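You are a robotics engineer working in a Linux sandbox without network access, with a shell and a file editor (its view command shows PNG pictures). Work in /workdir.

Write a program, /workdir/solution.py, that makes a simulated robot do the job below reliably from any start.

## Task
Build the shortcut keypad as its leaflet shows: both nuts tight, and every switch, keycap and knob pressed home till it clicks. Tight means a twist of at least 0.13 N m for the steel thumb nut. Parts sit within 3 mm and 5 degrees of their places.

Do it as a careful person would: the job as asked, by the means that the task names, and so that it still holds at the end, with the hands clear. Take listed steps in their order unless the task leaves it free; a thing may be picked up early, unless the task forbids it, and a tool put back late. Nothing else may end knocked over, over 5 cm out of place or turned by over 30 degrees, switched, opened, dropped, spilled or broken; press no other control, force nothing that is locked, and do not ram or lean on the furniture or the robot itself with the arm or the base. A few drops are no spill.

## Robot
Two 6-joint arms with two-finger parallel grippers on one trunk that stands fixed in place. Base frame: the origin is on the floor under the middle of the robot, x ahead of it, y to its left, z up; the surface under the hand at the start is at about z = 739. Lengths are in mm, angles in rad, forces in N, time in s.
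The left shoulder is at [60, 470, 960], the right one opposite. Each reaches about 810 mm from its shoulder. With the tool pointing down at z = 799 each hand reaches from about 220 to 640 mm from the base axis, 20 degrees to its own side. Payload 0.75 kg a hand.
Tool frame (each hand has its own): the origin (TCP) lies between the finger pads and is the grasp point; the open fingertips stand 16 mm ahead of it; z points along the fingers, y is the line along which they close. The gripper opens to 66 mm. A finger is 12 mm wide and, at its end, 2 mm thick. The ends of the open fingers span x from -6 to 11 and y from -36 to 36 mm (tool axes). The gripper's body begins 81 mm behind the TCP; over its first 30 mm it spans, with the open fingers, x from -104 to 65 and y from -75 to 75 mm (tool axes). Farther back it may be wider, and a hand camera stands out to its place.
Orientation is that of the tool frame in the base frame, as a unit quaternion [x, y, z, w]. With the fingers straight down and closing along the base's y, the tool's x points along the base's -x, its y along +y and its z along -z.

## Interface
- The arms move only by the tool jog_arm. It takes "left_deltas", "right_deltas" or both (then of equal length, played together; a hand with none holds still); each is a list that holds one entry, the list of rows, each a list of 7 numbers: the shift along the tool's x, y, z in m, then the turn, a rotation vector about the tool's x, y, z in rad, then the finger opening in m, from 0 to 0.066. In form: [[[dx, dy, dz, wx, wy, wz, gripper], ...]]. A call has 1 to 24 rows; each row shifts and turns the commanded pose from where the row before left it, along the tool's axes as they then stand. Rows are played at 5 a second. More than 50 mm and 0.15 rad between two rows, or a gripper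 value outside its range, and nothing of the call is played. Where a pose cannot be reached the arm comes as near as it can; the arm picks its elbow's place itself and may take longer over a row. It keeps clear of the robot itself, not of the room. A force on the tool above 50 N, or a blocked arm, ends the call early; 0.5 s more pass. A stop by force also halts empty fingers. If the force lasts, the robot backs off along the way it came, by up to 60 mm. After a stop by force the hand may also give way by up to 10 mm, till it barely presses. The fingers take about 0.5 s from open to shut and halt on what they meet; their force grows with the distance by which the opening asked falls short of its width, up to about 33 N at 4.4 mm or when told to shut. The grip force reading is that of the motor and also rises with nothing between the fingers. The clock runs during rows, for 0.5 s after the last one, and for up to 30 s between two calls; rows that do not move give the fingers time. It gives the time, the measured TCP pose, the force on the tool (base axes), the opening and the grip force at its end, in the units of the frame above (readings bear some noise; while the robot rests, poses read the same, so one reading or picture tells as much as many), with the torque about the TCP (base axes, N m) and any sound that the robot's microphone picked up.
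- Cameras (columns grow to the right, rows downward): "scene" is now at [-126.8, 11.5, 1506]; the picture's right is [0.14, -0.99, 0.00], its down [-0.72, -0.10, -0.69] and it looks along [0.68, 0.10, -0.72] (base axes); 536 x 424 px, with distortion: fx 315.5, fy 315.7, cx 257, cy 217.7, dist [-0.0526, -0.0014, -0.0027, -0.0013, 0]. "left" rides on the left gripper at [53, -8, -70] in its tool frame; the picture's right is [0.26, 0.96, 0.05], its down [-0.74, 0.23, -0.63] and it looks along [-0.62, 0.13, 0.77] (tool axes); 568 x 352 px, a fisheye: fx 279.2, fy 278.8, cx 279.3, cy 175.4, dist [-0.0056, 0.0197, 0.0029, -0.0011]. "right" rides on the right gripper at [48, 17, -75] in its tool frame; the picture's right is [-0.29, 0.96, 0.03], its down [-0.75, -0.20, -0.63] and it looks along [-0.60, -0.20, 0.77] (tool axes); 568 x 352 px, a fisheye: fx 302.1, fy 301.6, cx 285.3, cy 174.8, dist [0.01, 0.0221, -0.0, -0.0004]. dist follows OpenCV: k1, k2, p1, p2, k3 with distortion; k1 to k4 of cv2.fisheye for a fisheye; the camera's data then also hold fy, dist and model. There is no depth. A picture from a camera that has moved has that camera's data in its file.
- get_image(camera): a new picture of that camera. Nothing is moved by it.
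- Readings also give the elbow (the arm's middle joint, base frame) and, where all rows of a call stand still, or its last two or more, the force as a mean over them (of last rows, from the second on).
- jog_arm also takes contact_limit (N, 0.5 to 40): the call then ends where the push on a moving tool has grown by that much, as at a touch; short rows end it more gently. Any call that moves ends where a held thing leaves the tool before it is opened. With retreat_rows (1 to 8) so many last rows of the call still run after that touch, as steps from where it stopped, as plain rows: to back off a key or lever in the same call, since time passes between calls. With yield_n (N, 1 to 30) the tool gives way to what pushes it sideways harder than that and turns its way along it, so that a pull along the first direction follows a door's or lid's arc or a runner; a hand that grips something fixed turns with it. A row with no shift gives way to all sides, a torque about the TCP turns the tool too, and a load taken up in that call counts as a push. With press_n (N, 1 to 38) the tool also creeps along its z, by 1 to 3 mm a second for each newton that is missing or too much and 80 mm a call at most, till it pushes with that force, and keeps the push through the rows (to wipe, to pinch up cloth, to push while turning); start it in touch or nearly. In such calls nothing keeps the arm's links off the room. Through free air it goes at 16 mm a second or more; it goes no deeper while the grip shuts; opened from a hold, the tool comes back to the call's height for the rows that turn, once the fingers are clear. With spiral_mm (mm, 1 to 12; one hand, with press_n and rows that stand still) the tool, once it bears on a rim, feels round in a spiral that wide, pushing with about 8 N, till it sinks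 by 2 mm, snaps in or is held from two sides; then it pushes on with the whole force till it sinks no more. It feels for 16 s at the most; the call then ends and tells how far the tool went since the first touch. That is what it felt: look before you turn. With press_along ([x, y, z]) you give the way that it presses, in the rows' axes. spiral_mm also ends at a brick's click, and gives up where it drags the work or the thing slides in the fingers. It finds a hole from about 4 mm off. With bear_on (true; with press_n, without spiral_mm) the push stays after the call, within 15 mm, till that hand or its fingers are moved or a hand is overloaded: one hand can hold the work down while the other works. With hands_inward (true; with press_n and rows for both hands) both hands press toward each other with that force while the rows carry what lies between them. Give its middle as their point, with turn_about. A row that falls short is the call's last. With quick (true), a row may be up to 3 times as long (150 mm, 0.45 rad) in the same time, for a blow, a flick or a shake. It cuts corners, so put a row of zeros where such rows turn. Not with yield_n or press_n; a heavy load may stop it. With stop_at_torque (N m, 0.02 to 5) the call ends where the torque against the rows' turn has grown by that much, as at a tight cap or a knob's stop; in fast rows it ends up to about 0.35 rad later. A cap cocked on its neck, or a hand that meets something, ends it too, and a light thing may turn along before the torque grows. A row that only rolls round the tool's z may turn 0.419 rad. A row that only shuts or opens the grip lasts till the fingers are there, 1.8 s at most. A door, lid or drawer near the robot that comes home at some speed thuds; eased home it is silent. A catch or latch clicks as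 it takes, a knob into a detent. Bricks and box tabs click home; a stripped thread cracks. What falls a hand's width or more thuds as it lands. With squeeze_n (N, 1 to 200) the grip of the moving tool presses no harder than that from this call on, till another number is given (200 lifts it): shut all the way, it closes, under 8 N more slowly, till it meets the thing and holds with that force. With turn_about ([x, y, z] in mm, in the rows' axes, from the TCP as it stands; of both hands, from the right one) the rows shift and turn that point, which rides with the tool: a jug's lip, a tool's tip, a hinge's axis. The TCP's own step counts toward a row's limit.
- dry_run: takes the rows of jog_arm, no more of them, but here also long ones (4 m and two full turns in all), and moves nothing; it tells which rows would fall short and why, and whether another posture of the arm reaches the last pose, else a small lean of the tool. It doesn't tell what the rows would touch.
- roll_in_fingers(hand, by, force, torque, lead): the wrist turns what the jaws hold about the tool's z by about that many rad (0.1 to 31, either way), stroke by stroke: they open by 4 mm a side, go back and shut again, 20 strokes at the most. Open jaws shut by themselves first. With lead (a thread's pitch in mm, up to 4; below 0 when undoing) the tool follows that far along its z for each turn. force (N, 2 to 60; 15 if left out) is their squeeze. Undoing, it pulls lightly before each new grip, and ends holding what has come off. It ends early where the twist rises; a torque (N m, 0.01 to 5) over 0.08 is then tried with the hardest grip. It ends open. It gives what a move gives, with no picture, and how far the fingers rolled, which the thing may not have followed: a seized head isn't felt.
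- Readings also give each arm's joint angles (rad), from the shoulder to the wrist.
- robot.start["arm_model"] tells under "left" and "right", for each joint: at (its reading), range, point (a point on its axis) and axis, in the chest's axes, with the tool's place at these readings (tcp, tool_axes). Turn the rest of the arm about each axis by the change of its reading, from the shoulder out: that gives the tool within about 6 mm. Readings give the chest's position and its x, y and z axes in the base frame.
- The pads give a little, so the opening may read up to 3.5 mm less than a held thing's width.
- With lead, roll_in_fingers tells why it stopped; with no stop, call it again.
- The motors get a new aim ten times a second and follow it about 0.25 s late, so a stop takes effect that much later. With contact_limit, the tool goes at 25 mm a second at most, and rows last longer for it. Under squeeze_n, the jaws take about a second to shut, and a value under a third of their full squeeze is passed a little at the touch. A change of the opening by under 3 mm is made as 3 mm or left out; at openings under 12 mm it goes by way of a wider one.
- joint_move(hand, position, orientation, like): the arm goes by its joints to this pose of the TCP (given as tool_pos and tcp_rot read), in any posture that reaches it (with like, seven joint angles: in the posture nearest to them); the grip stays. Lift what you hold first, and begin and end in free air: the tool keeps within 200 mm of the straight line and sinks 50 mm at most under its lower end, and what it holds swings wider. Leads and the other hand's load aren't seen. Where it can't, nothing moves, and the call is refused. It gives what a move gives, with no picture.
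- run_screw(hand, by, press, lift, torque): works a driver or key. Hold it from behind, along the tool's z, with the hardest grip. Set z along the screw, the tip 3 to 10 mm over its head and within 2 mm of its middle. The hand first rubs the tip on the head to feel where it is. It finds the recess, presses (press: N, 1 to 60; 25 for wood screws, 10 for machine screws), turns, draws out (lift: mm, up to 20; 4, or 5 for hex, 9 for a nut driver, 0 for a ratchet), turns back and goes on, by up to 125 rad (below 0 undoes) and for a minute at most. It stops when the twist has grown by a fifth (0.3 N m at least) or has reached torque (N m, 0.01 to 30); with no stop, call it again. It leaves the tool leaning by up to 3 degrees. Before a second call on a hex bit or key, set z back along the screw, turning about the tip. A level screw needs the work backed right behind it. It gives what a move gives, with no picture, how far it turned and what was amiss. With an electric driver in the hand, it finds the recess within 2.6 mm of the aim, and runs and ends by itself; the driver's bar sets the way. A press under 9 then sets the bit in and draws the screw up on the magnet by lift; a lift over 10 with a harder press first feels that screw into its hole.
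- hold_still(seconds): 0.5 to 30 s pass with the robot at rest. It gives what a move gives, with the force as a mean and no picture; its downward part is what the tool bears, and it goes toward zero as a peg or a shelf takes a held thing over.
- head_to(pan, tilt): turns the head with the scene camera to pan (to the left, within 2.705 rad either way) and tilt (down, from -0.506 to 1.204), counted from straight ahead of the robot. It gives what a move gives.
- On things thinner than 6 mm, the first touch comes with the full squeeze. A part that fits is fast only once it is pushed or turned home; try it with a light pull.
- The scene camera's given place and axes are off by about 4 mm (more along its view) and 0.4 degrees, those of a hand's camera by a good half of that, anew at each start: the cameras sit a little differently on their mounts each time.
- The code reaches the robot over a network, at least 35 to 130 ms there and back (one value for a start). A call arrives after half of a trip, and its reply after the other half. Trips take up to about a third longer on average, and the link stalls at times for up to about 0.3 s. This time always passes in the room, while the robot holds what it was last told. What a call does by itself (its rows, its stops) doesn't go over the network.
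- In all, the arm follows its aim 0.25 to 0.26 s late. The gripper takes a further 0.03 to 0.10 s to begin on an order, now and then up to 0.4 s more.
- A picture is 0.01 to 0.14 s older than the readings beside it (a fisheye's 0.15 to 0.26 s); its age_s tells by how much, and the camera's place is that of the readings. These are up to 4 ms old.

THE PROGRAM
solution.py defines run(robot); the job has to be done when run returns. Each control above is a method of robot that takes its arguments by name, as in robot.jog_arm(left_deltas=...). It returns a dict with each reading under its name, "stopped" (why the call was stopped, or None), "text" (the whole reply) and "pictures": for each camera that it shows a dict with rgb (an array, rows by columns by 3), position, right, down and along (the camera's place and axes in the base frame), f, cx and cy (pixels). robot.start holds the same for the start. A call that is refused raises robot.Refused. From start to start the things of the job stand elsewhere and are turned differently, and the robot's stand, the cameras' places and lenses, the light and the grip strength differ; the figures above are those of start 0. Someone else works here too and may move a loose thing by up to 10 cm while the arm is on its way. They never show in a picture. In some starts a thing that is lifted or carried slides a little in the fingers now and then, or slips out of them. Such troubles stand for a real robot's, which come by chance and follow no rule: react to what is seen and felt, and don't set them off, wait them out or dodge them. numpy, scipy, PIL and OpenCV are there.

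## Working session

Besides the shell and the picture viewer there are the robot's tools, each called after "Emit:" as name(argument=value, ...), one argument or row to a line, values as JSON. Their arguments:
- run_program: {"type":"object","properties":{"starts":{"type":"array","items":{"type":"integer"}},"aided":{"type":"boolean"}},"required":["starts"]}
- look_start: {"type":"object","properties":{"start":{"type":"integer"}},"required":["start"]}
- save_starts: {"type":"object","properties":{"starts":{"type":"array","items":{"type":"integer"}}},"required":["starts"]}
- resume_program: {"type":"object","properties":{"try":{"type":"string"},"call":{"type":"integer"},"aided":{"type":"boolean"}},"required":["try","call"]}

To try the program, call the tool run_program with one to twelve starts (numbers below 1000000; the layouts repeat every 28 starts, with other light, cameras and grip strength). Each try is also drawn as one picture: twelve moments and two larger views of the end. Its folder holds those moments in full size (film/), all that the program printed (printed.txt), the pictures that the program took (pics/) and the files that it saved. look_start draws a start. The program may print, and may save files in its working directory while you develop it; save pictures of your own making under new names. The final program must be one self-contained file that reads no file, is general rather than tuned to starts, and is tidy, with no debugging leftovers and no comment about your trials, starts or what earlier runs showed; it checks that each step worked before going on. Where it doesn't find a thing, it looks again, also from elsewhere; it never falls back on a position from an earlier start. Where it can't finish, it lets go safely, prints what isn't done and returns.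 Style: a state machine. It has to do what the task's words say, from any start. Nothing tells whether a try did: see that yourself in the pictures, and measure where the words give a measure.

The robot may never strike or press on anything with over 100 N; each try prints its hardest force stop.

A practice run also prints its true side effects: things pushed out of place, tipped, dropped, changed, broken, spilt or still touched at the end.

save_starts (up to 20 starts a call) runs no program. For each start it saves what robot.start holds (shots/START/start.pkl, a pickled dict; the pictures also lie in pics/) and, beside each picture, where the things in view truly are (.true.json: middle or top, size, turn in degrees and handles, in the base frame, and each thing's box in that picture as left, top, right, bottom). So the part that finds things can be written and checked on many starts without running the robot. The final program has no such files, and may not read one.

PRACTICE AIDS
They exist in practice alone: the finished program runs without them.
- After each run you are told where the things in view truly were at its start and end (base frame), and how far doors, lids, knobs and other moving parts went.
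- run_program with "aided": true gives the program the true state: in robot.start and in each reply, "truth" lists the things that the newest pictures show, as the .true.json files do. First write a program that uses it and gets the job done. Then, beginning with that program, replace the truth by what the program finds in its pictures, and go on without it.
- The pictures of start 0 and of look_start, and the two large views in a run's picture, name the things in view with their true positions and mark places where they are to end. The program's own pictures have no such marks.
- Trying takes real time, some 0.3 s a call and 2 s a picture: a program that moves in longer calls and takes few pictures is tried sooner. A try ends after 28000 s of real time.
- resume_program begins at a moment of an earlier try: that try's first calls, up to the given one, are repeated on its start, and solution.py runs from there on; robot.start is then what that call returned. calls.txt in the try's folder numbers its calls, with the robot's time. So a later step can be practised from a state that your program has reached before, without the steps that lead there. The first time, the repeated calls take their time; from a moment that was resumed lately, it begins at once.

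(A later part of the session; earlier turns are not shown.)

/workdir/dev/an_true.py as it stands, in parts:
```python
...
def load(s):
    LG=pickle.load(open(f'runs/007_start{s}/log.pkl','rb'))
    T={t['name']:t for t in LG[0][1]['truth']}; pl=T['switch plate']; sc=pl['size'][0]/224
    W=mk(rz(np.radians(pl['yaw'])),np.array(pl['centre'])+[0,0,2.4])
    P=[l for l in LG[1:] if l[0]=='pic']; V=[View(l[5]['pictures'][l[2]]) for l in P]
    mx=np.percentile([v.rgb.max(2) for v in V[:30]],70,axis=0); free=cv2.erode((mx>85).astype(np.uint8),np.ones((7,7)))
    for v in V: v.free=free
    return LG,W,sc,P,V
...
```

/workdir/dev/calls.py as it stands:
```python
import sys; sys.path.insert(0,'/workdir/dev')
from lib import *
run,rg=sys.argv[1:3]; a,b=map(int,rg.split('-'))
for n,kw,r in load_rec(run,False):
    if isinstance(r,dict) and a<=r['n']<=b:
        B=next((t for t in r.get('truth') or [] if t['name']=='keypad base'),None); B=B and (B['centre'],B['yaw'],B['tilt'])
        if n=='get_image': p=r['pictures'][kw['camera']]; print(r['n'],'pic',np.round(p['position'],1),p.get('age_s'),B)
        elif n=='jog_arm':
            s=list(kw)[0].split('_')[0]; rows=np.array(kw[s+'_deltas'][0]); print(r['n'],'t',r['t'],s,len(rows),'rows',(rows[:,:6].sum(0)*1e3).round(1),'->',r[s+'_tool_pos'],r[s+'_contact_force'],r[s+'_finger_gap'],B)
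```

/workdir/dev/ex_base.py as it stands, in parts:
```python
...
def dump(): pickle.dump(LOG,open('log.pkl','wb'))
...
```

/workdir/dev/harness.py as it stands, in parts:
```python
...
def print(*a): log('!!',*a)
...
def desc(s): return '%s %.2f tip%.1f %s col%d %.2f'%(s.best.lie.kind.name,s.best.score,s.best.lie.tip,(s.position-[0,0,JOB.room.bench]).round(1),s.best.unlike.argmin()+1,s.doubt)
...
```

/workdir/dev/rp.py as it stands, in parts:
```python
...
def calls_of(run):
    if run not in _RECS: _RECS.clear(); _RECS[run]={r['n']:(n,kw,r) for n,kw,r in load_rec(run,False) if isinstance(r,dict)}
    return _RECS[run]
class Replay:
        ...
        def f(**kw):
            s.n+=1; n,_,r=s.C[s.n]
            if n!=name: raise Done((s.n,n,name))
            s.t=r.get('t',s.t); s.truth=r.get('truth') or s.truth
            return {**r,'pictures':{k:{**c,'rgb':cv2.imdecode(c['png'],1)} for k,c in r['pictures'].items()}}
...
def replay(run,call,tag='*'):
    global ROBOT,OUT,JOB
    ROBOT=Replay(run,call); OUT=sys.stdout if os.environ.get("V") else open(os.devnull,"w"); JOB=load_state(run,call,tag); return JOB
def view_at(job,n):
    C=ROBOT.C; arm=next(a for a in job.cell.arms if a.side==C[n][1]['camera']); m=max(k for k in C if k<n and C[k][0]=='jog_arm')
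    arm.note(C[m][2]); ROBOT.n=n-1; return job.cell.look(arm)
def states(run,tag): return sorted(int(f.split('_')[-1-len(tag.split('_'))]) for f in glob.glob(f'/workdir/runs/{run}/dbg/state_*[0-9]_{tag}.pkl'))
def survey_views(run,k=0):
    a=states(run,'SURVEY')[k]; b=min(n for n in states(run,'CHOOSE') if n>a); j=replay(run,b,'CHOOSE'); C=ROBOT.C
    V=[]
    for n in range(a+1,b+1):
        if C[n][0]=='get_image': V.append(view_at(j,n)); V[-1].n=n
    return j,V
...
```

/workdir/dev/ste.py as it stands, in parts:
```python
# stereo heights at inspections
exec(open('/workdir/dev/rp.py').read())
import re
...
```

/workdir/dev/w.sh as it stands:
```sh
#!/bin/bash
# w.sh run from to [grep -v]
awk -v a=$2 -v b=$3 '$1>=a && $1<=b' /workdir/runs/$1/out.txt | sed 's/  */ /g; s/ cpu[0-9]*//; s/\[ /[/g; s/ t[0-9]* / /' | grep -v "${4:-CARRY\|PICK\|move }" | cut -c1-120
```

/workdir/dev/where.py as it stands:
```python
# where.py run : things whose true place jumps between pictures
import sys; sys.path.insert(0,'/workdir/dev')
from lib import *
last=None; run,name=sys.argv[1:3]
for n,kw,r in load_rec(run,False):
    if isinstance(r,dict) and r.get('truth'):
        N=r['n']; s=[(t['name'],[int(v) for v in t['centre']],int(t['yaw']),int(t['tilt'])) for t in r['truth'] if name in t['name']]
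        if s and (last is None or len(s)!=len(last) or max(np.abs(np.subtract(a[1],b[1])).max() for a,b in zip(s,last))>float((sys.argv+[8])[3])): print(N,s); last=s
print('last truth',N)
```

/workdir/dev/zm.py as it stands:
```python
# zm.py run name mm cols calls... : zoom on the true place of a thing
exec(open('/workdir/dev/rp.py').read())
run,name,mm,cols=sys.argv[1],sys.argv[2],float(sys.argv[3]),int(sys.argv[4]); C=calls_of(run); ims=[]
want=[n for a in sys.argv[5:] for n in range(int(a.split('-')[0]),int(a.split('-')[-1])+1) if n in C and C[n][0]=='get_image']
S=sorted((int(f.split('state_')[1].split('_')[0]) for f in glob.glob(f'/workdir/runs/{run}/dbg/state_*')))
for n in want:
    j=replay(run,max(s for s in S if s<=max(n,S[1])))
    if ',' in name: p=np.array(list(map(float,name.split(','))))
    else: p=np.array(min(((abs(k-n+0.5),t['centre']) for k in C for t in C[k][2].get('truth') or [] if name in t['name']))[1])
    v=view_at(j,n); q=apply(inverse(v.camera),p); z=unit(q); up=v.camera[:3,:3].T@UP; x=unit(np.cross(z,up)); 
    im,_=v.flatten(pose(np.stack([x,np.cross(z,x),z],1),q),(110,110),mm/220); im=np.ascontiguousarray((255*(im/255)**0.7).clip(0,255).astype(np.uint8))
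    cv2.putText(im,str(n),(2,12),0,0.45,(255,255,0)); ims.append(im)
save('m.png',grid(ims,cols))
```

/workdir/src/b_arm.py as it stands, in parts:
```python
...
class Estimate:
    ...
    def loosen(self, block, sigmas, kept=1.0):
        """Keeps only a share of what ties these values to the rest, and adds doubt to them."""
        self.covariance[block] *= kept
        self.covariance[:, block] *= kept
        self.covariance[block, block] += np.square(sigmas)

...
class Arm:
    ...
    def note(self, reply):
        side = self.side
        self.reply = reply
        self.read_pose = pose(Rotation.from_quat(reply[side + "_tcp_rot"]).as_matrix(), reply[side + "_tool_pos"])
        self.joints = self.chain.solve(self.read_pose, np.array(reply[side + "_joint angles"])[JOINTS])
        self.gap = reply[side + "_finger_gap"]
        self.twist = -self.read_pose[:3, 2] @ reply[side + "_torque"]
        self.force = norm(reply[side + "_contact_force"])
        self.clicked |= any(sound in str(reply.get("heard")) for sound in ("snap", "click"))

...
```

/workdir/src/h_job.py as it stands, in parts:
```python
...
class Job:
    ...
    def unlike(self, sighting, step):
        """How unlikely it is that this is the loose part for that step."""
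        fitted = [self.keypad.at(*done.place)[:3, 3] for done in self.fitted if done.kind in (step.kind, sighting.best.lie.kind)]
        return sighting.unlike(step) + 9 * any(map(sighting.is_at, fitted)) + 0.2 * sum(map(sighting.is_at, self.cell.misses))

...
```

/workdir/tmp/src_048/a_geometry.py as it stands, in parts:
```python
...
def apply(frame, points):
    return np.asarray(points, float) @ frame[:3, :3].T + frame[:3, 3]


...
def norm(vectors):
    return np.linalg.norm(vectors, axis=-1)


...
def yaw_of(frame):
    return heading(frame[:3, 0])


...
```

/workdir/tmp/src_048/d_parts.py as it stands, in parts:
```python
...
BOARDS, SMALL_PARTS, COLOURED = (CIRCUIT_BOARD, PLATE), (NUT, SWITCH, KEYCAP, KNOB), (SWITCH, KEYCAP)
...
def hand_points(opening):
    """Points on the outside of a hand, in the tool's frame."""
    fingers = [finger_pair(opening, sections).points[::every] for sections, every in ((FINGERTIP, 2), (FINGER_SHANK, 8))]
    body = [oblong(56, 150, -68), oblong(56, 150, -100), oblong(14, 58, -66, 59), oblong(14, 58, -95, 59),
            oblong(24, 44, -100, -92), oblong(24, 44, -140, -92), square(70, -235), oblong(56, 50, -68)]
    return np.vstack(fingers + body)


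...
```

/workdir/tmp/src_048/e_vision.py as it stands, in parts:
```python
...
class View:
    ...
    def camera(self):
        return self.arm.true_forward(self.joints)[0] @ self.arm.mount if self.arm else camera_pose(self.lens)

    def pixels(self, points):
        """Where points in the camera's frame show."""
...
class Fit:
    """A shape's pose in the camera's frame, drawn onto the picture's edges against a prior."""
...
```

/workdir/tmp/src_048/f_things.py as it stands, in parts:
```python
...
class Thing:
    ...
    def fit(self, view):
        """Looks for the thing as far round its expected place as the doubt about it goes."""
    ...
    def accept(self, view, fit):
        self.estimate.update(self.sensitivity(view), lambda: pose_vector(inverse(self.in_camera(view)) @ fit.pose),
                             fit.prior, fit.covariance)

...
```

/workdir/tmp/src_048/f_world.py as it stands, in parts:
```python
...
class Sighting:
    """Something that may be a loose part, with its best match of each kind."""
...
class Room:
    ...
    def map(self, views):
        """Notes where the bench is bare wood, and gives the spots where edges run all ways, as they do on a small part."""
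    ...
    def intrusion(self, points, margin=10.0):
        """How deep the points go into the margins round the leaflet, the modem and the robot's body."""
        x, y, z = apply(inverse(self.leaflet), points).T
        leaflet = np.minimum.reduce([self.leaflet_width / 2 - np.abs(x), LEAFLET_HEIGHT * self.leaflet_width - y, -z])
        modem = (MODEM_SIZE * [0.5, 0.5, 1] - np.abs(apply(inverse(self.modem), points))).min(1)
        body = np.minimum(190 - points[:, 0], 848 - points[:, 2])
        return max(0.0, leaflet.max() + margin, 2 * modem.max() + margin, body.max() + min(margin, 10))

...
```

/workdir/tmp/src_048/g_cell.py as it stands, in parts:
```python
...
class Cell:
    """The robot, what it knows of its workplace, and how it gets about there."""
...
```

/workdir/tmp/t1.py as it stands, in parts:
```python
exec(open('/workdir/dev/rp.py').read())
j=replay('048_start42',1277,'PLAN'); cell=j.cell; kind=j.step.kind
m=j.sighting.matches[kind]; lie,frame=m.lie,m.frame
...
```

```bash
cd /workdir && cat > dev/ih.py <<'E'
# in-hand fits against the first look
exec(open('/workdir/dev/rp.py').read())
R=[]
for pat in sys.argv[1:]:
  for d in sorted(glob.glob('/workdir/runs/'+pat)):
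    run=d.split('/')[-1]; C=calls_of(run)
    for n in states(run,'CARRY'):
        j=replay(run,n,'CARRY'); T=j.thing; side=j.arm.side; g0=j.arm.gap
        if j.step.kind in BOARDS: continue
        ks=[]
        for k in range(n+1,n+40):
            if k not in C or C[k][0]=='jog_arm' and abs(C[k][2][side+'_finger_gap']-g0)>3: break
            if C[k][0]=='get_image': ks.append(k)
        rows=[]; ref=None
        for k in ks:
            v=view_at(j,k)
            if ref is None:
                T.loosen(Cell.SLIP); f=T.fit(v); T.accept(v,f); ref=f.pose; P=j.cell.estimate.covariance.copy(); rows.append((k,f.support,f.change)); continue
            same=Fit(v,T.shape,ref,ref,np.diag((0.1*T.MODEL_ERROR)**2),(2,)).support
            o=[k,same]
            for fac in (1,7):
                j.cell.estimate.covariance=P.copy(); T.loosen(fac*Cell.SLIP); f=T.fit(v)
                pts=T.shape.points; o+=[f.support,norm(v.pixels(apply(f.pose,pts))-v.pixels(apply(ref,pts))).mean()]
            rows.append(o)
        R.append((run,n,str(j.step),rows))
pickle.dump(R,open('/workdir/tmp/ih.pkl','wb'))
E
python3 dev/ih.py '048*' '044*'; cat > tmp/t3.py <<'E'
import pickle,numpy as np
np.set_printoptions(precision=2,suppress=True,linewidth=200)
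R=pickle.load(open('/workdir/tmp/ih.pkl','rb'))
A=np.array([x for r in R for x in r[3][1:]]); print(len(R),len(A),np.percentile(A[:,1:],[1,10,50,90,99],axis=0))
for r in R:
    if not r[3]: continue
    b=[x for x in r[3][1:] if x[3]>1.6]
    if b or r[3][0][1]<0.45: print(r[0][2:],r[2],'ref %d %.2f'%r[3][0][:2],' | '.join('%d %.2f>%.2f/%.1f %.2f/%.1f'%tuple(x) for x in b[:4]))
E
python3 tmp/t3.py
```

```text
227 826 [[0.08 0.4  0.07 0.41 0.14]
 [0.28 0.49 0.16 0.51 0.33]
 [0.55 0.64 0.47 0.66 0.95]
 [0.76 0.84 1.83 0.85 3.09]
 [0.84 0.9  6.78 0.92 8.86]]
8_start42 switch 3 ref 706 0.61 708 0.53>0.64/2.9 0.75/3.0 | 710 0.52>0.64/2.6 0.67/1.2
8_start42 switch 3 ref 874 0.40 
8_start42 keycap 4 ref 1615 0.62 1617 0.51>0.53/1.7 0.54/2.6
8_start43 switch 2 ref 695 0.44 
8_start43 switch 3 ref 780 0.49 784 0.34>0.43/1.8 0.44/1.9
8_start43 switch 4 ref 1016 0.52 1029 0.55>0.40/2.3 0.49/3.1
8_start43 keycap 2 ref 1460 0.65 1464 0.44>0.61/3.1 0.69/3.8
8_start43 keycap 3 ref 1488 0.55 1494 0.35>0.48/3.4 0.62/4.1
8_start43 keycap 5 ref 1516 0.59 1520 0.41>0.54/2.7 0.63/2.9 | 1523 0.34>0.57/2.1 0.66/2.8
8_start43 keycap 7 ref 1546 0.57 1548 0.34>0.60/2.1 0.57/3.0 | 1550 0.25>0.69/2.8 0.73/3.4 | 1552 0.29>0.68/3.1 0.80/3.4
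8_start44 thumb nut 2 ref 480 0.73 485 0.12>0.76/4.8 0.82/5.0
8_start44 switch 2 ref 658 0.51 660 0.44>0.51/1.7 0.52/2.7 | 662 0.40>0.48/1.7 0.50/3.0
8_start44 switch 3 ref 686 0.60 688 0.54>0.59/1.6 0.66/2.7
8_start44 keycap 1 ref 870 0.56 872 0.37>0.45/1.7 0.53/2.7 | 877 0.28>0.51/1.7 0.51/4.0
8_start46 keycap 4 ref 1220 0.63 1224 0.52>0.63/1.7 0.66/2.1
8_start46 keycap 5 ref 1244 0.58 1254 0.37>0.51/1.7 0.59/2.7 | 1257 0.30>0.50/1.6 0.57/2.3 | 1270 0.31>0.61/1.9 0.75/2.9
8_start46 keycap 6 ref 1458 0.60 1460 0.23>0.51/2.3 0.56/6.0 | 1464 0.27>0.65/4.6 0.75/6.7
8_start46 keycap 7 ref 1510 0.72 1516 0.46>0.55/2.2 0.58/2.4
8_start46 knob 2 ref 1668 0.86 1675 0.19>0.61/1.7 0.86/2.1
8_start47 thumb nut 2 ref 560 0.64 565 0.08>0.77/2.8 0.81/2.9
8_start47 switch 4 ref 805 0.44 
8_start47 switch 5 ref 853 0.53 855 0.54>0.65/2.0 0.60/2.2 | 860 0.37>0.68/2.5 0.60/2.6
8_start47 switch 6 ref 902 0.73 904 0.73>0.76/1.8 0.78/1.8 | 906 0.74>0.80/2.0 0.77/2.0 | 908 0.72>0.77/1.8 0.75/1.8
8_start47 keycap 4 ref 1245 0.44 1247 0.30>0.40/4.4 0.47/4.6 | 1249 0.33>0.48/4.0 0.56/4.6
8_start48 switch 2 ref 624 0.53 631 0.19>0.48/1.9 0.50/2.8
8_start48 keycap 4 ref 1063 0.64 1067 0.38>0.53/2.1 0.60/3.4 | 1070 0.35>0.51/1.7 0.58/2.9
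8_start48 knob 2 ref 1501 0.77 1508 0.27>0.75/1.7 0.80/1.8
8_start49 thumb nut 1 ref 403 0.96 408 0.20>0.93/1.6 0.93/1.6
8_start49 thumb nut 2 ref 533 0.78 538 0.19>0.77/2.0 0.81/2.0
8_start49 switch 1 ref 649 0.41 
4_start28 thumb nut 2 ref 773 0.73 789 0.27>0.78/1.9 0.82/1.9 | 792 0.11>0.77/3.6 0.81/3.6 | 795 0.13>0.78/3.4 0.82/3.5 | 798 0.09>0.77/3.4 0.82/3.5
4_start28 thumb nut 2 ref 844 0.68 866 0.42>0.79/1.7 0.81/2.0 | 869 0.26>0.82/2.3 0.86/2.5 | 872 0.27>0.83/2.4 0.86/2.6 | 875 0.28>0.85/2.3 0.88/2.5
4_start28 thumb nut 2 ref 914 0.71 933 0.11>0.79/6.0 0.83/6.2 | 936 0.13>0.80/6.0 0.84/6.2 | 939 0.10>0.81/6.0 0.86/6.1 | 942 0.13>0.83/6.8 0.86/7.0
4_start30 thumb nut 2 ref 678 0.64 697 0.10>0.69/3.2 0.79/3.3 | 700 0.11>0.69/3.2 0.77/3.4 | 703 0.12>0.68/3.1 0.79/3.1 | 706 0.09>0.66/3.1 0.77/3.2
4_start30 thumb nut 2 ref 751 0.69 761 0.23>0.68/2.0 0.72/2.1
4_start30 keycap 6 ref 1709 0.65 1713 0.44>0.46/2.0 0.53/3.4 | 1715 0.34>0.42/2.4 0.46/2.6
4_start30 keycap 7 ref 1754 0.77 1758 0.61>0.55/2.0 0.71/2.8 | 1760 0.52>0.60/2.4 0.73/1.5
4_start30 knob 2 ref 1943 0.68 1948 0.18>0.60/1.6 0.72/2.0
4_start35 thumb nut 1 ref 229 0.73 239 0.14>0.87/2.9 0.89/2.9 | 242 0.18>0.85/3.0 0.87/3.0 | 245 0.21>0.88/4.8 0.91/4.8 | 248 0.19>0.88/4.6 0.92/4.6
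4_start35 thumb nut 1 ref 306 0.78 322 0.11>0.88/2.6 0.91/2.7 | 325 0.15>0.86/2.5 0.89/2.6 | 328 0.13>0.89/2.5 0.91/2.6 | 331 0.14>0.87/2.4 0.90/2.6
4_start35 thumb nut 1 ref 382 0.74 401 0.20>0.87/1.7 0.89/1.7 | 404 0.19>0.84/1.8 0.85/1.8
4_start35 thumb nut 2 ref 587 0.86 597 0.13>0.79/2.1 0.81/2.3 | 603 0.19>0.62/1.8 0.65/2.2
4_start35 thumb nut 2 ref 635 0.83 654 0.23>0.87/1.6 0.87/1.6 | 657 0.26>0.84/1.6 0.86/1.6 | 660 0.24>0.83/1.6 0.83/1.6 | 663 0.21>0.88/1.8 0.87/1.7
4_start35 thumb nut 2 ref 773 0.85 786 0.08>0.87/3.1 0.87/3.1 | 789 0.06>0.89/3.2 0.89/3.2 | 792 0.08>0.92/3.3 0.92/3.3 | 795 0.07>0.90/3.3 0.90/3.3
4_start35 keycap 2 ref 1503 0.59 1507 0.32>0.41/3.5 0.52/3.4 | 1510 0.27>0.47/2.4 0.54/4.2
4_start36 thumb nut 1 ref 503 0.70 510 0.18>0.70/2.1 0.73/2.2
4_start36 thumb nut 2 ref 611 0.60 618 0.11>0.46/7.6 0.72/9.2 | 621 0.10>0.50/7.4 0.76/9.1 | 624 0.09>0.52/8.1 0.81/9.1 | 627 0.06>0.52/6.8 0.73/8.9
4_start36 thumb nut 2 ref 684 0.66 690 0.05>0.75/7.7 0.76/7.9
4_start40 thumb nut 1 ref 296 0.70 303 0.23>0.77/1.8 0.77/1.7
4_start40 switch 4 ref 1022 0.38 
```

```bash
cd /workdir && grep -h -B3 'left the tool' runs/04[3-8]*/out.txt | grep -v '!!' | cut -c1-110 | grep 'PICK\|CARRY\|stopped\|gap\|SET_D\|SEAT\|THREAD' | awk '{printf "%s ; ", $0} /stopped/ {print ""}' | sed 's/ t[0-9]* / /g; s/cpu[0-9]*//g; s/: the held.*//; s/  */ /g'; cat > tmp/t4.py <<'E'
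exec(open('/workdir/dev/rp.py').read())
run='048_start42'; S=states(run,'SURVEY'); builtins.print(S)
C=calls_of(run)
builtins.print({(t['name'],tuple(t['centre']),t['tilt'],t['yaw']) for k in C if 1024<k<1250 for t in C[k][2].get('truth') or [] if norm(np.array(t['centre'][:2])-[329,275])<60})
for k in (S.index(1035),S.index(1086)):
    j,V=survey_views(run,k); p=np.array([329,275,j.room.bench])
    sp=j.room.map(V); builtins.print('nearest spot',sp[norm(sp-p[:2]).argmin()])
    s=Sighting(V,np.r_[sp[norm(sp-p[:2]).argmin()],p[2]],j.cell.estimate.scale,j.cell.palettes,True); builtins.print(desc(s),[(m.lie.kind.name,m.lie.tip,round(m.score,2),m.unlike.round(2)) for m in s.matches.values()])
    builtins.print([v.n for v in sorted(V,key=lambda v:norm(v.camera[:3,3]-p))[:4]])
E
python3 tmp/t4.py
```

```text
839 PICK switch 5 ; 846 gap 12.9 ; 847 CARRY switch 5 ; 848 >> stopped in row 16 (left hand)
555 twist q0.04 0.103 gap 14.2 ; 591 >> stopped in row 2 (left hand)
1849 >> stopped in row 3 (right hand)
170 PICK circuit board ; 177 gap 9.7 ; 178 CARRY circuit board ; 180 >> stopped in row 11 (right hand)
524 twist q-0.66 0.115 gap 13.2 ; 525 twist q-0.86 0.231 gap 13.2 ; 527 twist q-1.26 0.103 gap 12.9 ; 529 >> stopped in row 1 (left hand)
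235 PICK keycap 6 ; 242 gap 17.1 ; 243 SET_DOWN keycap 6 ; 245 >> heard: thud | stopped in row 4 (left hand)
1017 PICK switch 6 ; 1026 gap 12.9 ; 1027 >> stopped in row 5 (left hand)
760 PICK switch 6 ; 768 gap 14.6 ; 769 CARRY switch 6 ; 770 >> stopped in row 13 (left hand)
404 >> stopped in row 2 (left hand)
[39, 161, 752, 803, 1035, 1086, 1138, 1190]
{('blue key switch', (329.0, 275.0, 738.0), 36, -47.0), ('blue key switch', (369.0, 244.0, 738.0), 0, -85.0)}
nearest spot [323.75 277.5 ]
keycap 0.31 tip1.9 [324.  278.5   1.5] col6 1.14 [('switch', 0, np.float64(0.43), array([2.58, 2.93, 3.11, 3.01, 2.7 , 1.21, 2.94])), ('keycap', 1.87, np.float64(0.31), array([2.54, 2.98, 3.1 , 3.1 , 2.72, 1.14, 2.87])), ('knob', 0, np.float64(0.35), array([2.82, 2.82])), ('thumb nut', 1.57, np.float64(0.54), array([1.89, 1.89]))]
[1074, 1072, 1080, 1076]
nearest spot [322.5  278.75]
switch 0.39 tip0.6 [323.6 278.4  -0.2] col6 1.13 [('keycap', 0, np.float64(0.25), array([2.67, 3.11, 3.22, 3.24, 2.85, 1.32, 2.99])), ('switch', 0.63, np.float64(0.39), array([2.51, 2.91, 3.06, 3.  , 2.67, 1.13, 2.86])), ('knob', 0, np.float64(0.38), array([2.82, 2.82])), ('thumb nut', 0, np.float64(0.44), array([2.07, 2.07]))]
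[1132, 1134, 1130, 1136]
```

```bash
cd /workdir && python3 dev/zm.py 048_start42 324,278,738 50 6 1074 1072 1080 1132 1134 1130
```

```text
(no output)
```

View /workdir/tmp/m.png

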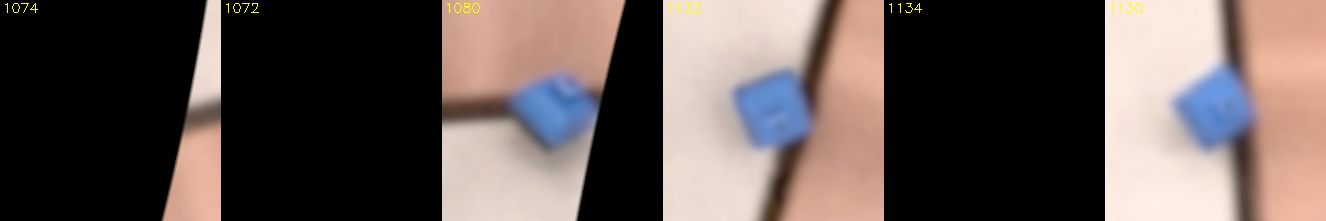

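```bash
cd /workdir && dev/w.sh 048_start48 1150 1520 "CARRY\|PICK\|move \|FIND\|press\|fit\|SURVEY" | grep -A14 -i 'knob' | head -44; echo; dev/w.sh 048_start48 385 420 | head -20; echo; dev/w.sh 048_start47 915 950 "CARRY\|PICK\|move \|FIND"
```

```text
1198 inspect knob 0.86 tip0.0 [522.6 157.1 -2.7] col1 -0.02
1198 PLAN left direct lean 0.10 at [523. 155. 766.] hind 0.11
1207 gap 14.8
1210 at [1.5 1. 65.3 0.4 -1.2 0.1] None
1212 at [2.7 0.8 50.1 0.6 -0.9 0.1] None
1212 SEAT knob 1
1214 at [0.8 1.6 37.7 0.5 -0.7 0.1] None
1217 at [1.9 -0.1 36.6 -0.3 -1.4 0.2] None
1217 PRESS knob 1
1219 >> heard: snap
1222 CHECK knob 1
1222 sits [-3.6 -2.5 21.6 -0.7 0.3 30.1] None
1226 inspect knob 0.75 tip3.1 [368.3 46.9 -6.5] col1 0.16
1226 PLAN right via [386. -316.] lean -0.60 at [358. 41. 760.] hind 0.02
1235 gap 14.8
1236 SET_DOWN knob 2
1240 at [737.1 51.3 -267.2 -90.1 1.6 -4.3] None
1250 inspect knob 0.76 tip1.6 [386.8 -321.1 0.3] col1 0.11
1254 inspect knob 0.73 tip1.6 [386.5 -320.7 1. ] col1 0.15
1254 PLAN right via [390. -322.] lean 0.80 at [391. -328. 766.] hind 0.00
1261 gap 14.8
1262 SET_DOWN knob 2
1265 at [-55.5 -283.3 -769.3 1. -0.6 90.9] None
1274 inspect knob 0.79 tip3.1 [391. -321.2 -3.4] col1 0.05
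1278 inspect knob 0.76 tip3.1 [391.4 -321.8 -3.3] col1 0.11
1278 PLAN right via [386. -316.] lean -0.70 at [402. -314. 760.] hind 0.00
1286 gap 14.8
1287 SET_DOWN knob 2
1290 at [737.3 49.3 -267.3 -92. 0.1 -2.5] None
1299 inspect knob 0.78 tip1.6 [388. -321.6 0. ] col1 0.07
1303 inspect knob 0.70 tip1.6 [387.6 -321.3 1.3] col1 0.21
1303 PLAN right via [390. -322.] lean 0.80 at [384. -314. 766.] hind 0.00
1312 gap 15.1
1313 SET_DOWN knob 2
1316 at [-57.3 -280. -768. 1.4 -0.6 90.7] None
1325 inspect knob 0.76 tip3.1 [389. -323.4 -4.2] col1 0.09
1329 inspect knob 0.78 tip3.1 [388.7 -322.6 -3.2] col1 0.06
1329 PLAN right via [386. -316.] lean -0.70 at [400. -317. 760.] hind 0.00
1337 gap 15.1
1338 SET_DOWN knob 2
1341 at [739.1 49.4 -265.4 -91.1 -3.4 0.5] None
1346 unsettled [0.06 0.35 -0.49 0. ]
1352 inspect knob 0.78 tip1.6 [389. -319. 0.4] col1 0.06
1356 inspect knob 0.49 tip1.6 [388.6 -319.5 1.6] col1 0.64

404 >> stopped in row 2 (left hand): the held thing left the tool; the commanded pose is now the measured one
404 !! thumb nut 1: the left arm was stopped: stopped in row 2 (left hand): the held thing left the tool; the commanded 
404 RECOVER thumb nut 1
411 CHECK thumb nut 1
415 fit keypad s0.58 v0.95 m3.0 [0.1 -1.9 -0.3 -0.1 0. 0.7]
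415 sits [-0.4 0.3 25.2 0. 0. 0.1] | steel thu 437 105 z25 yaw-178 tilt0
415 TIGHTEN thumb nut 1

918 inspect switch 0.90 tip0.0 [701.1 237.3 2. ] col7 -0.11
918 PLAN left direct lean 0.60 at [696. 240. 767.] hind 0.01
928 gap 13.3
931 at [-1. -1.6 47.5 -0.4 -1.3 0.7] | white key 407 -59 z46 yaw-101 tilt2
933 at [2.1 -1.1 32.2 -0.2 -1.1 0.7] | white key 410 -60 z31 yaw-101 tilt1
933 SEAT switch 7
935 at [4.6 -0.1 25.5 0.6 -1.7 -0.2] | white key 412 -59 z24 yaw-102 tilt2
937 at [-6.5 1.2 22.9 1. 0.4 0.4] | white key 402 -56 z22 yaw-102 tilt1
937 PRESS switch 7
938 press 8 [-6.1 1.1 22.7 1. 0.2 0.5] [-0.6, 1.3, 10.0]
939 press 14 [-6.1 1.1 22.7 0.9 0.1 0.7] [1.0, -2.4, 15.0]
940 press 20 [-6.1 1.1 22.8 0.9 -0.3 0.8] [1.1, -2.3, 20.0]
941 press 26 [-6.1 1.2 22.7 1.1 -0.6 0.9] [1.9, -2.8, 24.4]
942 press 1.0 [-6.4 1.2 22.7 1.2 -0.6 0.8] [-5.1, 11.3, 5.8]
944 CHECK switch 7
948 fit part s0.63 v1.00 m4.1 [-1.8 -5.5 2.9 0.8 0. -0.2]
948 fit part s0.70 v1.00 m3.0 [-2.4 -1.2 4.7 0.1 0.2 0.1]
948 sits [-1.4 -5.1 21.9 1. 0.2 -0.1] | white key 402 -55 z22 yaw-101 tilt0
948 !! switch 7: it does not sit at its place
948 RECOVER switch 7
```

```bash
cd /workdir && python3 dev/zm.py 048_start48 368,47,748 40 6 1224 1226 1228-1234 && cp tmp/m.png tmp/a.png && python3 dev/zm.py 048_start48 389,-321,748 40 6 1248 1250 1256-1258 1272 1274 1280-1282 1297 1299 1323 1325 && python3 -c "
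import cv2,numpy as np
a,b=cv2.imread('tmp/a.png'),cv2.imread('tmp/m.png'); a=np.pad(a,((0,0),(0,b.shape[1]-a.shape[1]),(0,0))); cv2.imwrite('tmp/m.png',np.vstack([a,b]))"; python3 dev/where.py 048_start48 knob 2 | tail -8 | cut -c1-200;  tail -30 runs/048_start48/printed.txt | grep -i knob
```

```text
428 [('black knob', [510, 160, 751], -39, 0), ('black knob', [356, 51, 751], -151, 0)]
452 [('black knob', [510, 160, 751], -39, 0)]
802 [('black knob', [356, 51, 751], -151, 0)]
806 [('black knob', [510, 160, 751], -39, 0), ('black knob', [356, 51, 751], -151, 0)]
1204 [('black knob', [510, 160, 751], -39, 0)]
1208 [('black knob', [512, 159, 777], -38, 0)]
1209 [('black knob', [435, 48, 815], -17, 0)]
last truth 1516
```

View /workdir/tmp/m.png

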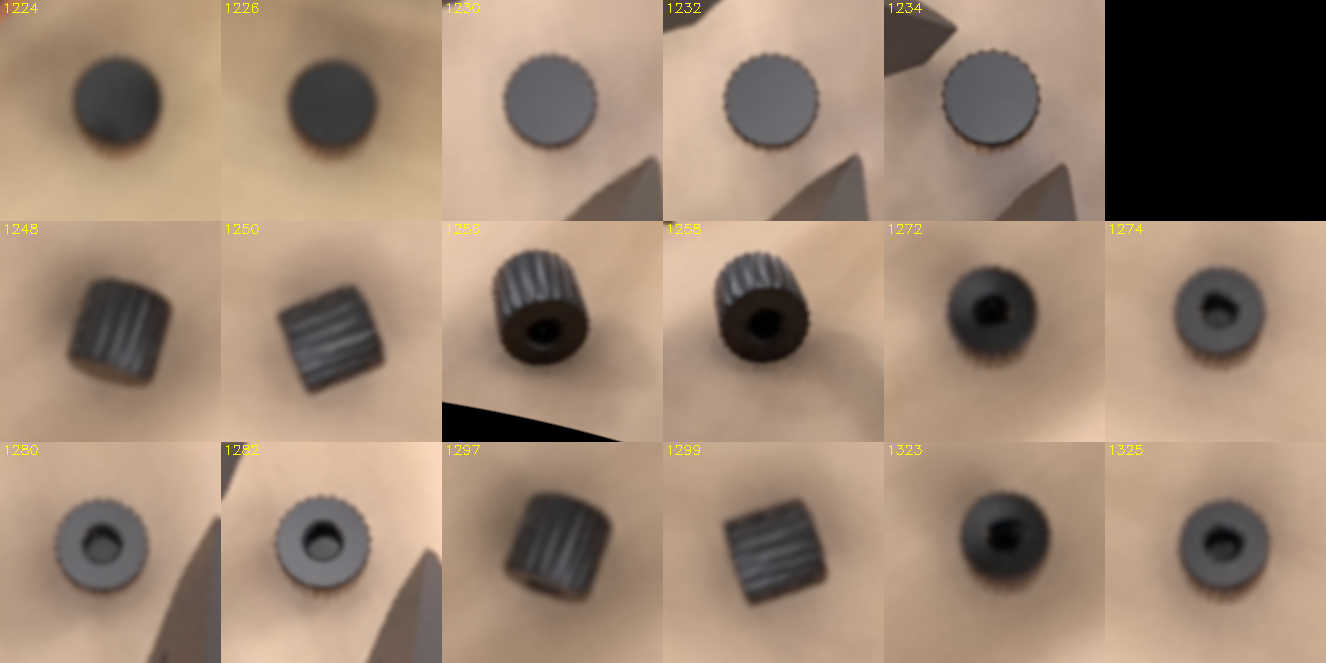

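```bash
cd /workdir && cat dev/st.py; python3 dev/st.py k '048*' | cut -c1-150 | head -70
```

```text
exec(open('/workdir/dev/rp.py').read())
import re
name=sys.argv[1]
for pat in sys.argv[2:]:
  for d in sorted(glob.glob('/workdir/runs/'+pat)):
    run=d.split('/')[-1]; L=open(d+'/out.txt').read().split('\n'); C=calls_of(run)
    for i,l in enumerate(L):
        if 'SEAT '+name in l:
            n=int(l.split()[0]); side='left' if 'left_deltas' in C[n+1][1] else 'right'; o=[]; z0=None
            for x in L[i+1:]:
                w=x.split()
                if len(w)>2 and w[2]=='at':
                    k=int(w[0])-1; z=C[k][2][side+'_tool_pos'][2]; z0=z0 or z
                    v=[float(a) for a in re.search(r'\[(.*?)\]',x).group(1).split()]; tz=re.search(r' z(-?\d+)',x)
                    o.append('%.1f,%.1f,%.1f/%.1f/%s'%(v[0],v[1],v[2],z-z0,tz and tz.group(1)))
                elif len(w)>2 and (w[2].isupper() or w[2]=='!!'): break
            builtins.print(run[2:],n,side[0],' '.join(o[:5]),len(o),w[2])
8_start42 1541 r -0.2,3.1,34.7/0.0/35 -0.3,0.2,32.4/-2.3/33 2 PRESS
8_start42 1589 r 0.5,-3.3,34.5/0.0/35 0.2,0.2,32.4/-2.5/32 2 PRESS
8_start42 1617 r 0.6,-3.9,35.9/0.0/34 -0.6,0.3,33.3/-2.4/32 2 PRESS
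8_start42 1649 r 4.0,-0.0,34.8/0.0/34 0.1,-0.1,32.5/-2.4/32 2 PRESS
8_start42 1692 r 2.1,-3.4,40.5/0.0/None -1.0,-0.2,37.5/-2.7/None 2 PRESS
8_start42 1734 r 2.7,-1.2,38.1/0.0/None 0.5,-0.7,33.6/-4.4/None 2 PRESS
8_start43 1430 l -0.1,2.1,34.4/0.0/34 0.6,-0.0,32.1/-2.1/32 2 PRESS
8_start43 1462 l -0.9,2.2,34.6/0.0/34 -0.0,-0.5,32.9/-2.2/32 2 PRESS
8_start43 1490 l -0.5,-3.2,34.4/0.0/34 0.4,-0.3,32.1/-2.1/32 2 PRESS
8_start43 1518 r -0.8,4.0,34.2/0.0/34 -0.8,-0.5,32.6/-1.9/32 2 PRESS
8_start43 1548 r -2.5,-0.3,35.2/0.0/None 0.2,0.7,33.0/-2.0/None 2 PRESS
8_start43 1583 l 1.8,3.1,38.2/0.0/None 1.0,-0.1,32.6/-5.7/None 2 PRESS
8_start43 1614 r 2.1,-2.6,39.9/0.0/None -0.7,0.5,37.7/-2.2/None 2 PRESS
8_start44 872 r -0.8,2.5,33.8/0.0/34 -0.3,0.0,32.1/-2.2/32 2 PRESS
8_start44 900 r 0.2,-2.9,34.4/0.0/34 0.4,0.1,32.4/-2.2/32 2 PRESS
8_start44 928 r -4.2,-0.2,33.6/0.0/34 0.1,-0.1,31.9/-1.9/32 2 PRESS
8_start44 977 r 0.0,-3.6,33.4/0.0/34 0.8,-0.0,31.0/-2.5/32 2 PRESS
8_start44 1021 r 0.6,-3.3,36.2/0.0/34 -0.8,0.8,33.6/-2.2/32 2 PRESS
8_start44 1049 r 0.6,-3.5,33.3/0.0/34 0.6,-0.1,31.2/-2.3/32 2 PRESS
8_start44 1091 r -0.0,-3.5,34.8/0.0/34 0.2,0.0,32.3/-2.5/32 2 PRESS
8_start44 1120 l 1.2,2.4,38.6/0.0/38 0.7,-0.1,34.6/-4.2/34 2 PRESS
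8_start44 1171 r 1.8,-2.6,37.6/0.0/None 0.8,-0.4,33.8/-3.8/None 2 PRESS
8_start45 901 l 0.0,3.5,35.2/0.0/36 -0.5,-0.5,32.7/-2.6/34 2 PRESS
8_start45 955 l 0.6,0.0,32.4/0.0/34 -0.1,0.2,31.3/-0.5/33 0.1,0.1,30.7/-1.3/32 3 PRESS
8_start45 1013 l 3.2,-0.0,34.3/0.0/36 -0.2,0.2,31.8/-2.3/34 2 PRESS
8_start45 1038 r 0.2,-3.4,34.3/0.0/36 0.1,0.3,32.0/-2.7/34 2 PRESS
8_start45 1062 r 0.6,-3.1,35.0/0.0/33 -0.2,0.3,32.4/-2.6/33 2 PRESS
8_start45 1092 l 3.3,-0.5,34.9/0.0/None 0.0,-0.0,32.5/-2.3/None 2 PRESS
8_start45 1117 r -1.3,-2.3,34.3/0.0/None -0.3,0.3,31.9/-2.8/None 2 PRESS
8_start45 1144 l 2.8,1.8,39.1/0.0/None 0.1,0.2,34.9/-4.3/None 2 PRESS
8_start45 1172 l 3.6,1.3,38.7/0.0/None 0.5,0.3,35.7/-3.2/None 2 PRESS
8_start46 1195 l -0.1,3.1,35.7/0.0/35 -0.5,-0.3,33.0/-2.7/33 2 PRESS
8_start46 1222 r 1.3,-3.5,35.5/0.0/35 -0.4,0.6,33.0/-2.4/33 2 PRESS
8_start46 1246 r 8.3,-0.4,39.0/0.0/32 10.6,2.9,39.2/-0.2/32 11.3,2.8,38.2/0.2/32 10.5,5.6,39.3/-0.1/32 18.1,0.2,41.6/0.0/35 10 PRESS
8_start46 1427 l -0.3,2.8,36.2/0.0/35 -1.2,-0.7,33.8/-2.6/33 2 PRESS
8_start46 1460 r -0.1,1.0,41.4/0.0/32 -1.0,-0.0,39.2/-2.4/32 2 PRESS
8_start46 1512 r -0.2,2.2,33.8/0.0/None -0.8,-0.2,32.0/-2.1/None 2 PRESS
8_start46 1621 l 2.1,1.1,39.0/0.0/None 0.8,-0.3,32.8/-6.0/None 2 PRESS
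8_start46 1670 l 2.1,1.9,39.4/0.0/None -0.5,0.1,35.6/-4.5/None 2 PRESS
8_start47 1116 l 3.0,-0.4,34.7/0.0/35 0.1,-0.2,31.9/-2.4/32 2 PRESS
8_start47 1171 l 2.6,0.8,35.0/0.0/35 -0.2,0.4,32.6/-2.3/33 2 PRESS
8_start47 1200 r 0.1,2.9,35.9/0.0/35 -0.0,0.6,33.5/-2.6/33 2 PRESS
8_start47 1247 r -0.6,2.8,37.9/0.0/35 -0.7,-0.5,35.1/-2.8/33 2 PRESS
8_start47 1292 r -1.8,-2.0,34.1/0.0/32 0.0,0.5,31.9/-2.2/32 2 PRESS
8_start47 1320 r -2.8,0.7,33.1/0.0/None 0.5,-0.0,31.5/-2.1/None 2 PRESS
8_start47 1348 r -0.2,-2.7,34.2/0.0/None -0.3,0.3,32.0/-2.1/None 2 PRESS
8_start47 1375 l 1.5,1.2,38.6/0.0/None 0.7,0.3,36.5/-2.1/None 2 PRESS
8_start47 1417 r 1.2,-3.1,38.7/0.0/39 0.7,0.2,36.0/-2.4/None 2 PRESS
8_start48 921 l -1.6,1.2,34.6/0.0/34 -0.3,-0.7,32.2/-2.3/32 2 PRESS
8_start48 956 l -3.0,-0.9,34.3/0.0/34 0.3,0.1,32.0/-1.9/32 2 PRESS
8_start48 1037 l 0.3,2.7,35.0/0.0/34 -0.3,-0.7,33.0/-2.1/32 2 PRESS
8_start48 1065 r 0.0,0.6,31.7/0.0/32 0.2,0.5,31.1/-0.9/32 0.0,0.6,31.2/-0.9/31 3 PRESS
8_start48 1095 r 0.8,2.7,35.4/0.0/31 -0.9,-0.1,33.4/-2.1/31 2 PRESS
8_start48 1123 r -2.9,0.4,34.1/0.0/None 0.3,0.3,31.9/-2.0/None 2 PRESS
8_start48 1168 r 0.1,-3.0,34.7/0.0/None -0.5,0.4,32.2/-2.2/None 2 PRESS
8_start48 1212 l 0.8,1.6,37.7/0.0/None 1.9,-0.1,36.6/-1.1/None 2 PRESS
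8_start48 1503 r 1.3,-2.5,38.5/0.0/None 0.5,-0.5,32.5/-6.2/None 2 PRESS
```

```bash
cd /workdir && dev/w.sh 048_start46 1230 1256 "CARRY\|PICK\|move \|FIND"; dev/w.sh 048_start46 1442 1466 "CARRY\|PICK\|move \|FIND"; dev/w.sh 048_start44 985 1000 "CARRY\|PICK\|FIND"; dev/w.sh 048_start44 205 222 XX;  python3 dev/show.py 048_start46 5 1.8 284,200,70,55 1236-1248 1446-1462
```

```text
1230 CHECK keycap 4
1230 sits [2. -1. 28.6 -2.8 -1.7 -179.6] | green key 437 19 z32 yaw-90 tilt0
1234 inspect keycap 0.74 tip0.0 [398. -255.3 -2. ] col5 0.42
1234 PLAN right direct lean -0.20 at [405. -254. 757.] hind 0.00
1241 gap 17.1
1244 at [3.3 -2.4 54.8 -1.1 2.5 -0.1] | green key 437 19 z32 yaw-90 tilt0
1246 fit part s0.50 v0.51 m0.4 [0.3 -0.1 -0.7 -0.1 0.3 0. ]
1246 at [-0.6 1.7 44.7 -0.2 0.4 0.2] | green key 437 19 z32 yaw-90 tilt0
1246 SEAT keycap 5
1248 fit part s0.39 v0.55 m1.3 [-0.1 0.5 0.2 -0.2 0.1 -0. ]
1248 fit part s0.53 v0.64 m5.5 [7.3 -2.4 6.9 -4.3 18.2 -3. ]
1248 at [8.3 -0.4 39. -4.3 18.2 -3.1] | green key 437 19 z32 yaw-90 tilt0
1251 fit part s0.28 v0.64 m7.4 [-4.2 -0.7 -4.6 -0. 0.3 -0. ]
1251 fit part s0.51 v0.82 m4.4 [12.4 1.9 -0.4 4.4 0.1 -1.5]
1251 fit keypad s0.48 v0.45 m4.3 [-2.2 1. -0. 0. 0. -0. ]
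1251 at [10.6 2.9 39.2 -0.1 20.8 -2.6] | green key 438 22 z32 yaw-90 tilt0
1254 fit part s0.47 v0.79 m2.3 [1.2 -0.7 -0.8 0.1 -0.5 -0.8]
1254 fit keypad s0.17 v0.49 m2.5 [-1.1 0.8 -0.2 -0. 0. 0.1]
1254 fit keypad s0.53 v0.44 m3.2 [-11.2 1.2 0.1 0. 0. 0.1]
1254 at [11.3 2.8 38.2 -1.3 23.9 -1.2] | green key 438 32 z32 yaw-90 tilt0
1444 inspect keycap 0.85 tip0.0 [434.6 -214. 0.3] col6 0.11
1444 PLAN right direct lean -0.30 at [442. -211. 758.] hind 0.00
1454 gap 16.7
1458 fit part s0.60 v0.63 m3.4 [-4.3 1.7 8.3 0.2 1.4 -0.2]
1458 at [-2.3 2.7 57.1 -0.2 1.2 -0.4] | red keyca 438 45 z32 yaw-179 tilt0
1460 fit part s0.50 v0.65 m3.5 [-4. 1.1 13.7 -0.2 1.1 -0. ]
1460 at [0. 0.8 41.1 -0.5 0.9 -0.1] None
1460 SEAT keycap 6
1462 fit part s0.42 v0.68 m7.5 [-8.6 2.4 27.3 -1.3 -0.4 -0.4]
1462 fit part s0.51 v0.63 m2.6 [-1.7 -0.7 11.9 -0.2 -4.3 0.2]
1462 at [-0.1 1. 41.4 -0.5 -3.3 0.3] | red keyca 438 45 z32 yaw-179 tilt0
1464 fit part s0.56 v0.59 m3.5 [0.3 0.7 4. 0.1 1.1 0.2]
1464 at [-1. -0. 39.2 -0.9 -1.9 0. ] | red keyca 438 45 z32 yaw-179 tilt0
1464 PRESS keycap 6
1465 press 8 [-0.8 -0.2 38.8 -1.1 -1.9 -0. ] [4.8, 6.3, 10.9]
1466 press 14 [-0.8 -0.4 37.7 -1.1 -1.8 -0.2] [10.6, 12.8, 15.9]
985 press 20 [0.6 0.2 30.9 2.2 0.9 0.6] [4.3, 5.6, 21.1]
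986 >> heard: snap
986 press 26 [0.6 0. 30.1 2.1 0.8 0.6] [6.6, 9.1, 25.5]
987 press 1.0 [0.6 0.3 30.1 2.2 0.9 0.6] [-2.2, -1.0, 9.9]
989 CHECK keycap 4
989 sits [-1.4 0.5 30.4 1. -3. -179.4] | green key 366 -25 z31 yaw-178 tilt0
993 inspect keycap 0.48 tip3.1 [401.6 -365.5 -10.6] col5 0.76
993 PLAN right via [388. -444.] lean -0.70 at [401. -352. 754.] hind 0.00
997 fit part s0.57 v1.00 m2.5 [2.4 -2.2 11.3 0. -0. 0.4]
998 move right [399. -354. 751.] miss [-0.4 0.2 -6.5]
999 fit part s0.65 v1.00 m3.0 [2.6 -2.5 10.8 0. -0. 0.6]
999 !! keycap 5: the hand does not get down to it
999 RECOVER keycap 5
207 sits [0.2 -0.5 20.2 0.7 -0.2 -0.1] | switch pl 427 -88 z20 yaw-91 tilt0
207 SURVEY switch plate
216 >> stopped in row 17 (right hand): the force on the tool passed its limit at 50 N (the readings are from after the s
216 !! switch plate: the right arm was stopped: stopped in row 17 (right hand): the force on the tool passed its limit a
216 RECOVER switch plate
220 move right [631. -425. 834.] miss [0.9 -0.6 4.4]
222 MAKE_ROOM thumb nut 1
222 keypad [429. -89.] -> [379. -69.]
222 FIND switch 2
[1236, 1238, 1240, 1244, 1246, 1248, 1446, 1448, 1450, 1458, 1460, 1462]
```

View /workdir/tmp/m.png

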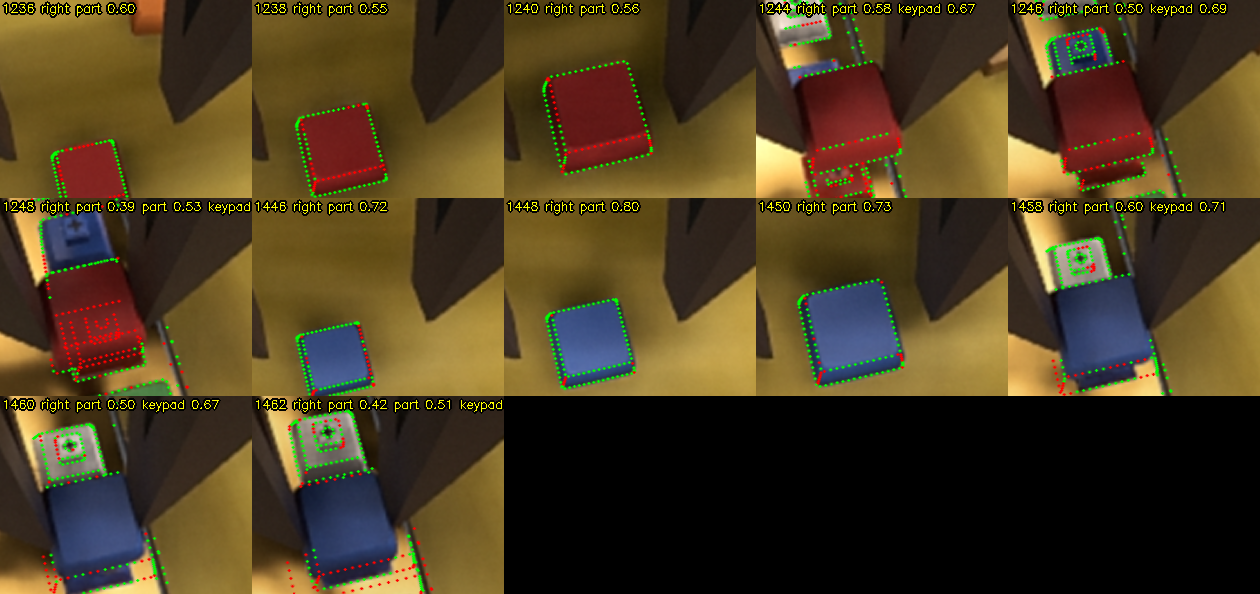

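```bash
cd /workdir && python3 dev/calls.py 048_start44 212-220 | cut -c1-150; grep -A12 -i 'hardest\|side eff' runs/048_start44/printed.txt | head; cat > tmp/t5.py <<'E'
exec(open('/workdir/dev/rp.py').read())
j=replay('048_start44',216,'RECOVER'); r=j.room; a=j.cell.arms[1]
builtins.print(r.modem[:3,3],yaw_of(r.modem),r.leaflet[:3,3],r.leaflet_width,a.tool,r.intrusion(apply(a.tool,hand_points(66))),a.joints,a.reply['right_elbow'],a.reply['text'][:600])
E
python3 tmp/t5.py; python3 dev/show.py 048_start44 3 0.8 211 213 215 plain
```

```text
212 t 357.9 right 6 rows [-35.3 -94.3  -2.6  -8.8  -1.5 107.2] -> [448.2, -298.4, 891.6] [-9.9, -4.4, -1.9] 65.9 ([427.0, -88.0, 756.0], -91.0, 0)
213 pic [ 412.1 -330.5  970.2] 0.221 ([427.0, -88.0, 756.0], -91.0, 0)
214 t 360.2 right 7 rows [ -45.   -76.2    2.9   -7.9 -155.2  476.2] -> [537.2, -302.5, 888.2] [-12.7, -4.1, -1.6] 65.9 ([427.0, -88.0, 756.0], -91.0,
215 pic [ 480.7 -322.2  958.6] 0.195 ([427.0, -88.0, 756.0], -91.0, 0)
216 t 364.6 right 17 rows [ 144.4 -179.6   17.8 -332.4 -640.6 -731.1] -> [630.9, -421.3, 832.8] [-12.5, 0.2, 6.2] 65.9 ([427.0, -88.0, 756.0], -91.0, 
217 t 365.4 left 1 rows [0. 0. 0. 0. 0. 0.] -> [319.0, 440.7, 900.9] [-1.7, 0.4, 0.5] 65.9 ([427.0, -88.0, 756.0], -91.0, 0)
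218 t 366.4 left 2 rows [-1.3  0.  -2.5  0.2 -9.6 -0.1] -> [318.7, 440.9, 901.0] [-1.7, 0.9, -3.7] 65.9 ([427.0, -88.0, 756.0], -91.0, 0)
219 t 367.2 right 1 rows [0. 0. 0. 0. 0. 0.] -> [628.7, -421.5, 827.6] [13.6, -2.6, -0.5] 65.9 ([427.0, -88.0, 756.0], -91.0, 0)
220 t 368.1 right 2 rows [-2.9 -0.3 -3.4 13.6 -0.8 -7.5] -> [627.7, -420.9, 823.2] [17.7, -3.1, -4.4] 65.9 ([427.0, -88.0, 756.0], -91.0, 0)
[ 501.24 -566.31  746.13] -1.8069678115816046 [ 568.81 -139.7   747.86] 425.04986325790156 [[  -0.11   -0.99    0.06  633.17]
 [  -0.7     0.12    0.7  -424.89]
 [  -0.7     0.03   -0.71  839.27]
 [   0.      0.      0.      1.  ]] 0.0 [-0.16  1.    0.88  0.77  1.41 -1.78] [340.9, -513.9, 1071.0] t: 364.6
left_tool_pos: [319.0, 440.7, 900.9]
left_tcp_rot: [0.045, 0.999, 0.006, -0.002]
left_contact_force: [-1.1, -0.3, -0.1]
left_torque: [-0.07, -0.22, 0.01]
left_finger_gap: 65.9
left_gripper_force: 0.1
left_joint angles: [0.122, -0.159, 0.0, 2.313, -0.014, 0.995, 0.04]
left_elbow: [71.0, 469.0, 1266.0]
right_tool_pos: [630.9, -421.3, 832.8]
right_tcp_rot: [-0.611, 0.7, 0.265, 0.259]
right_contact_force: [-12.5, 0.2, 6.2]
right_torque: [-1.01, -1.99, -2.12]
right_finger_gap: 65.9
right_gripper_force: 0.0
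right_joint angles: [-0.155, 1.004, 0.0, 0.885, 0.766, 1.408, -1.782]
right_elbow: [
[211, 213, 215]
```

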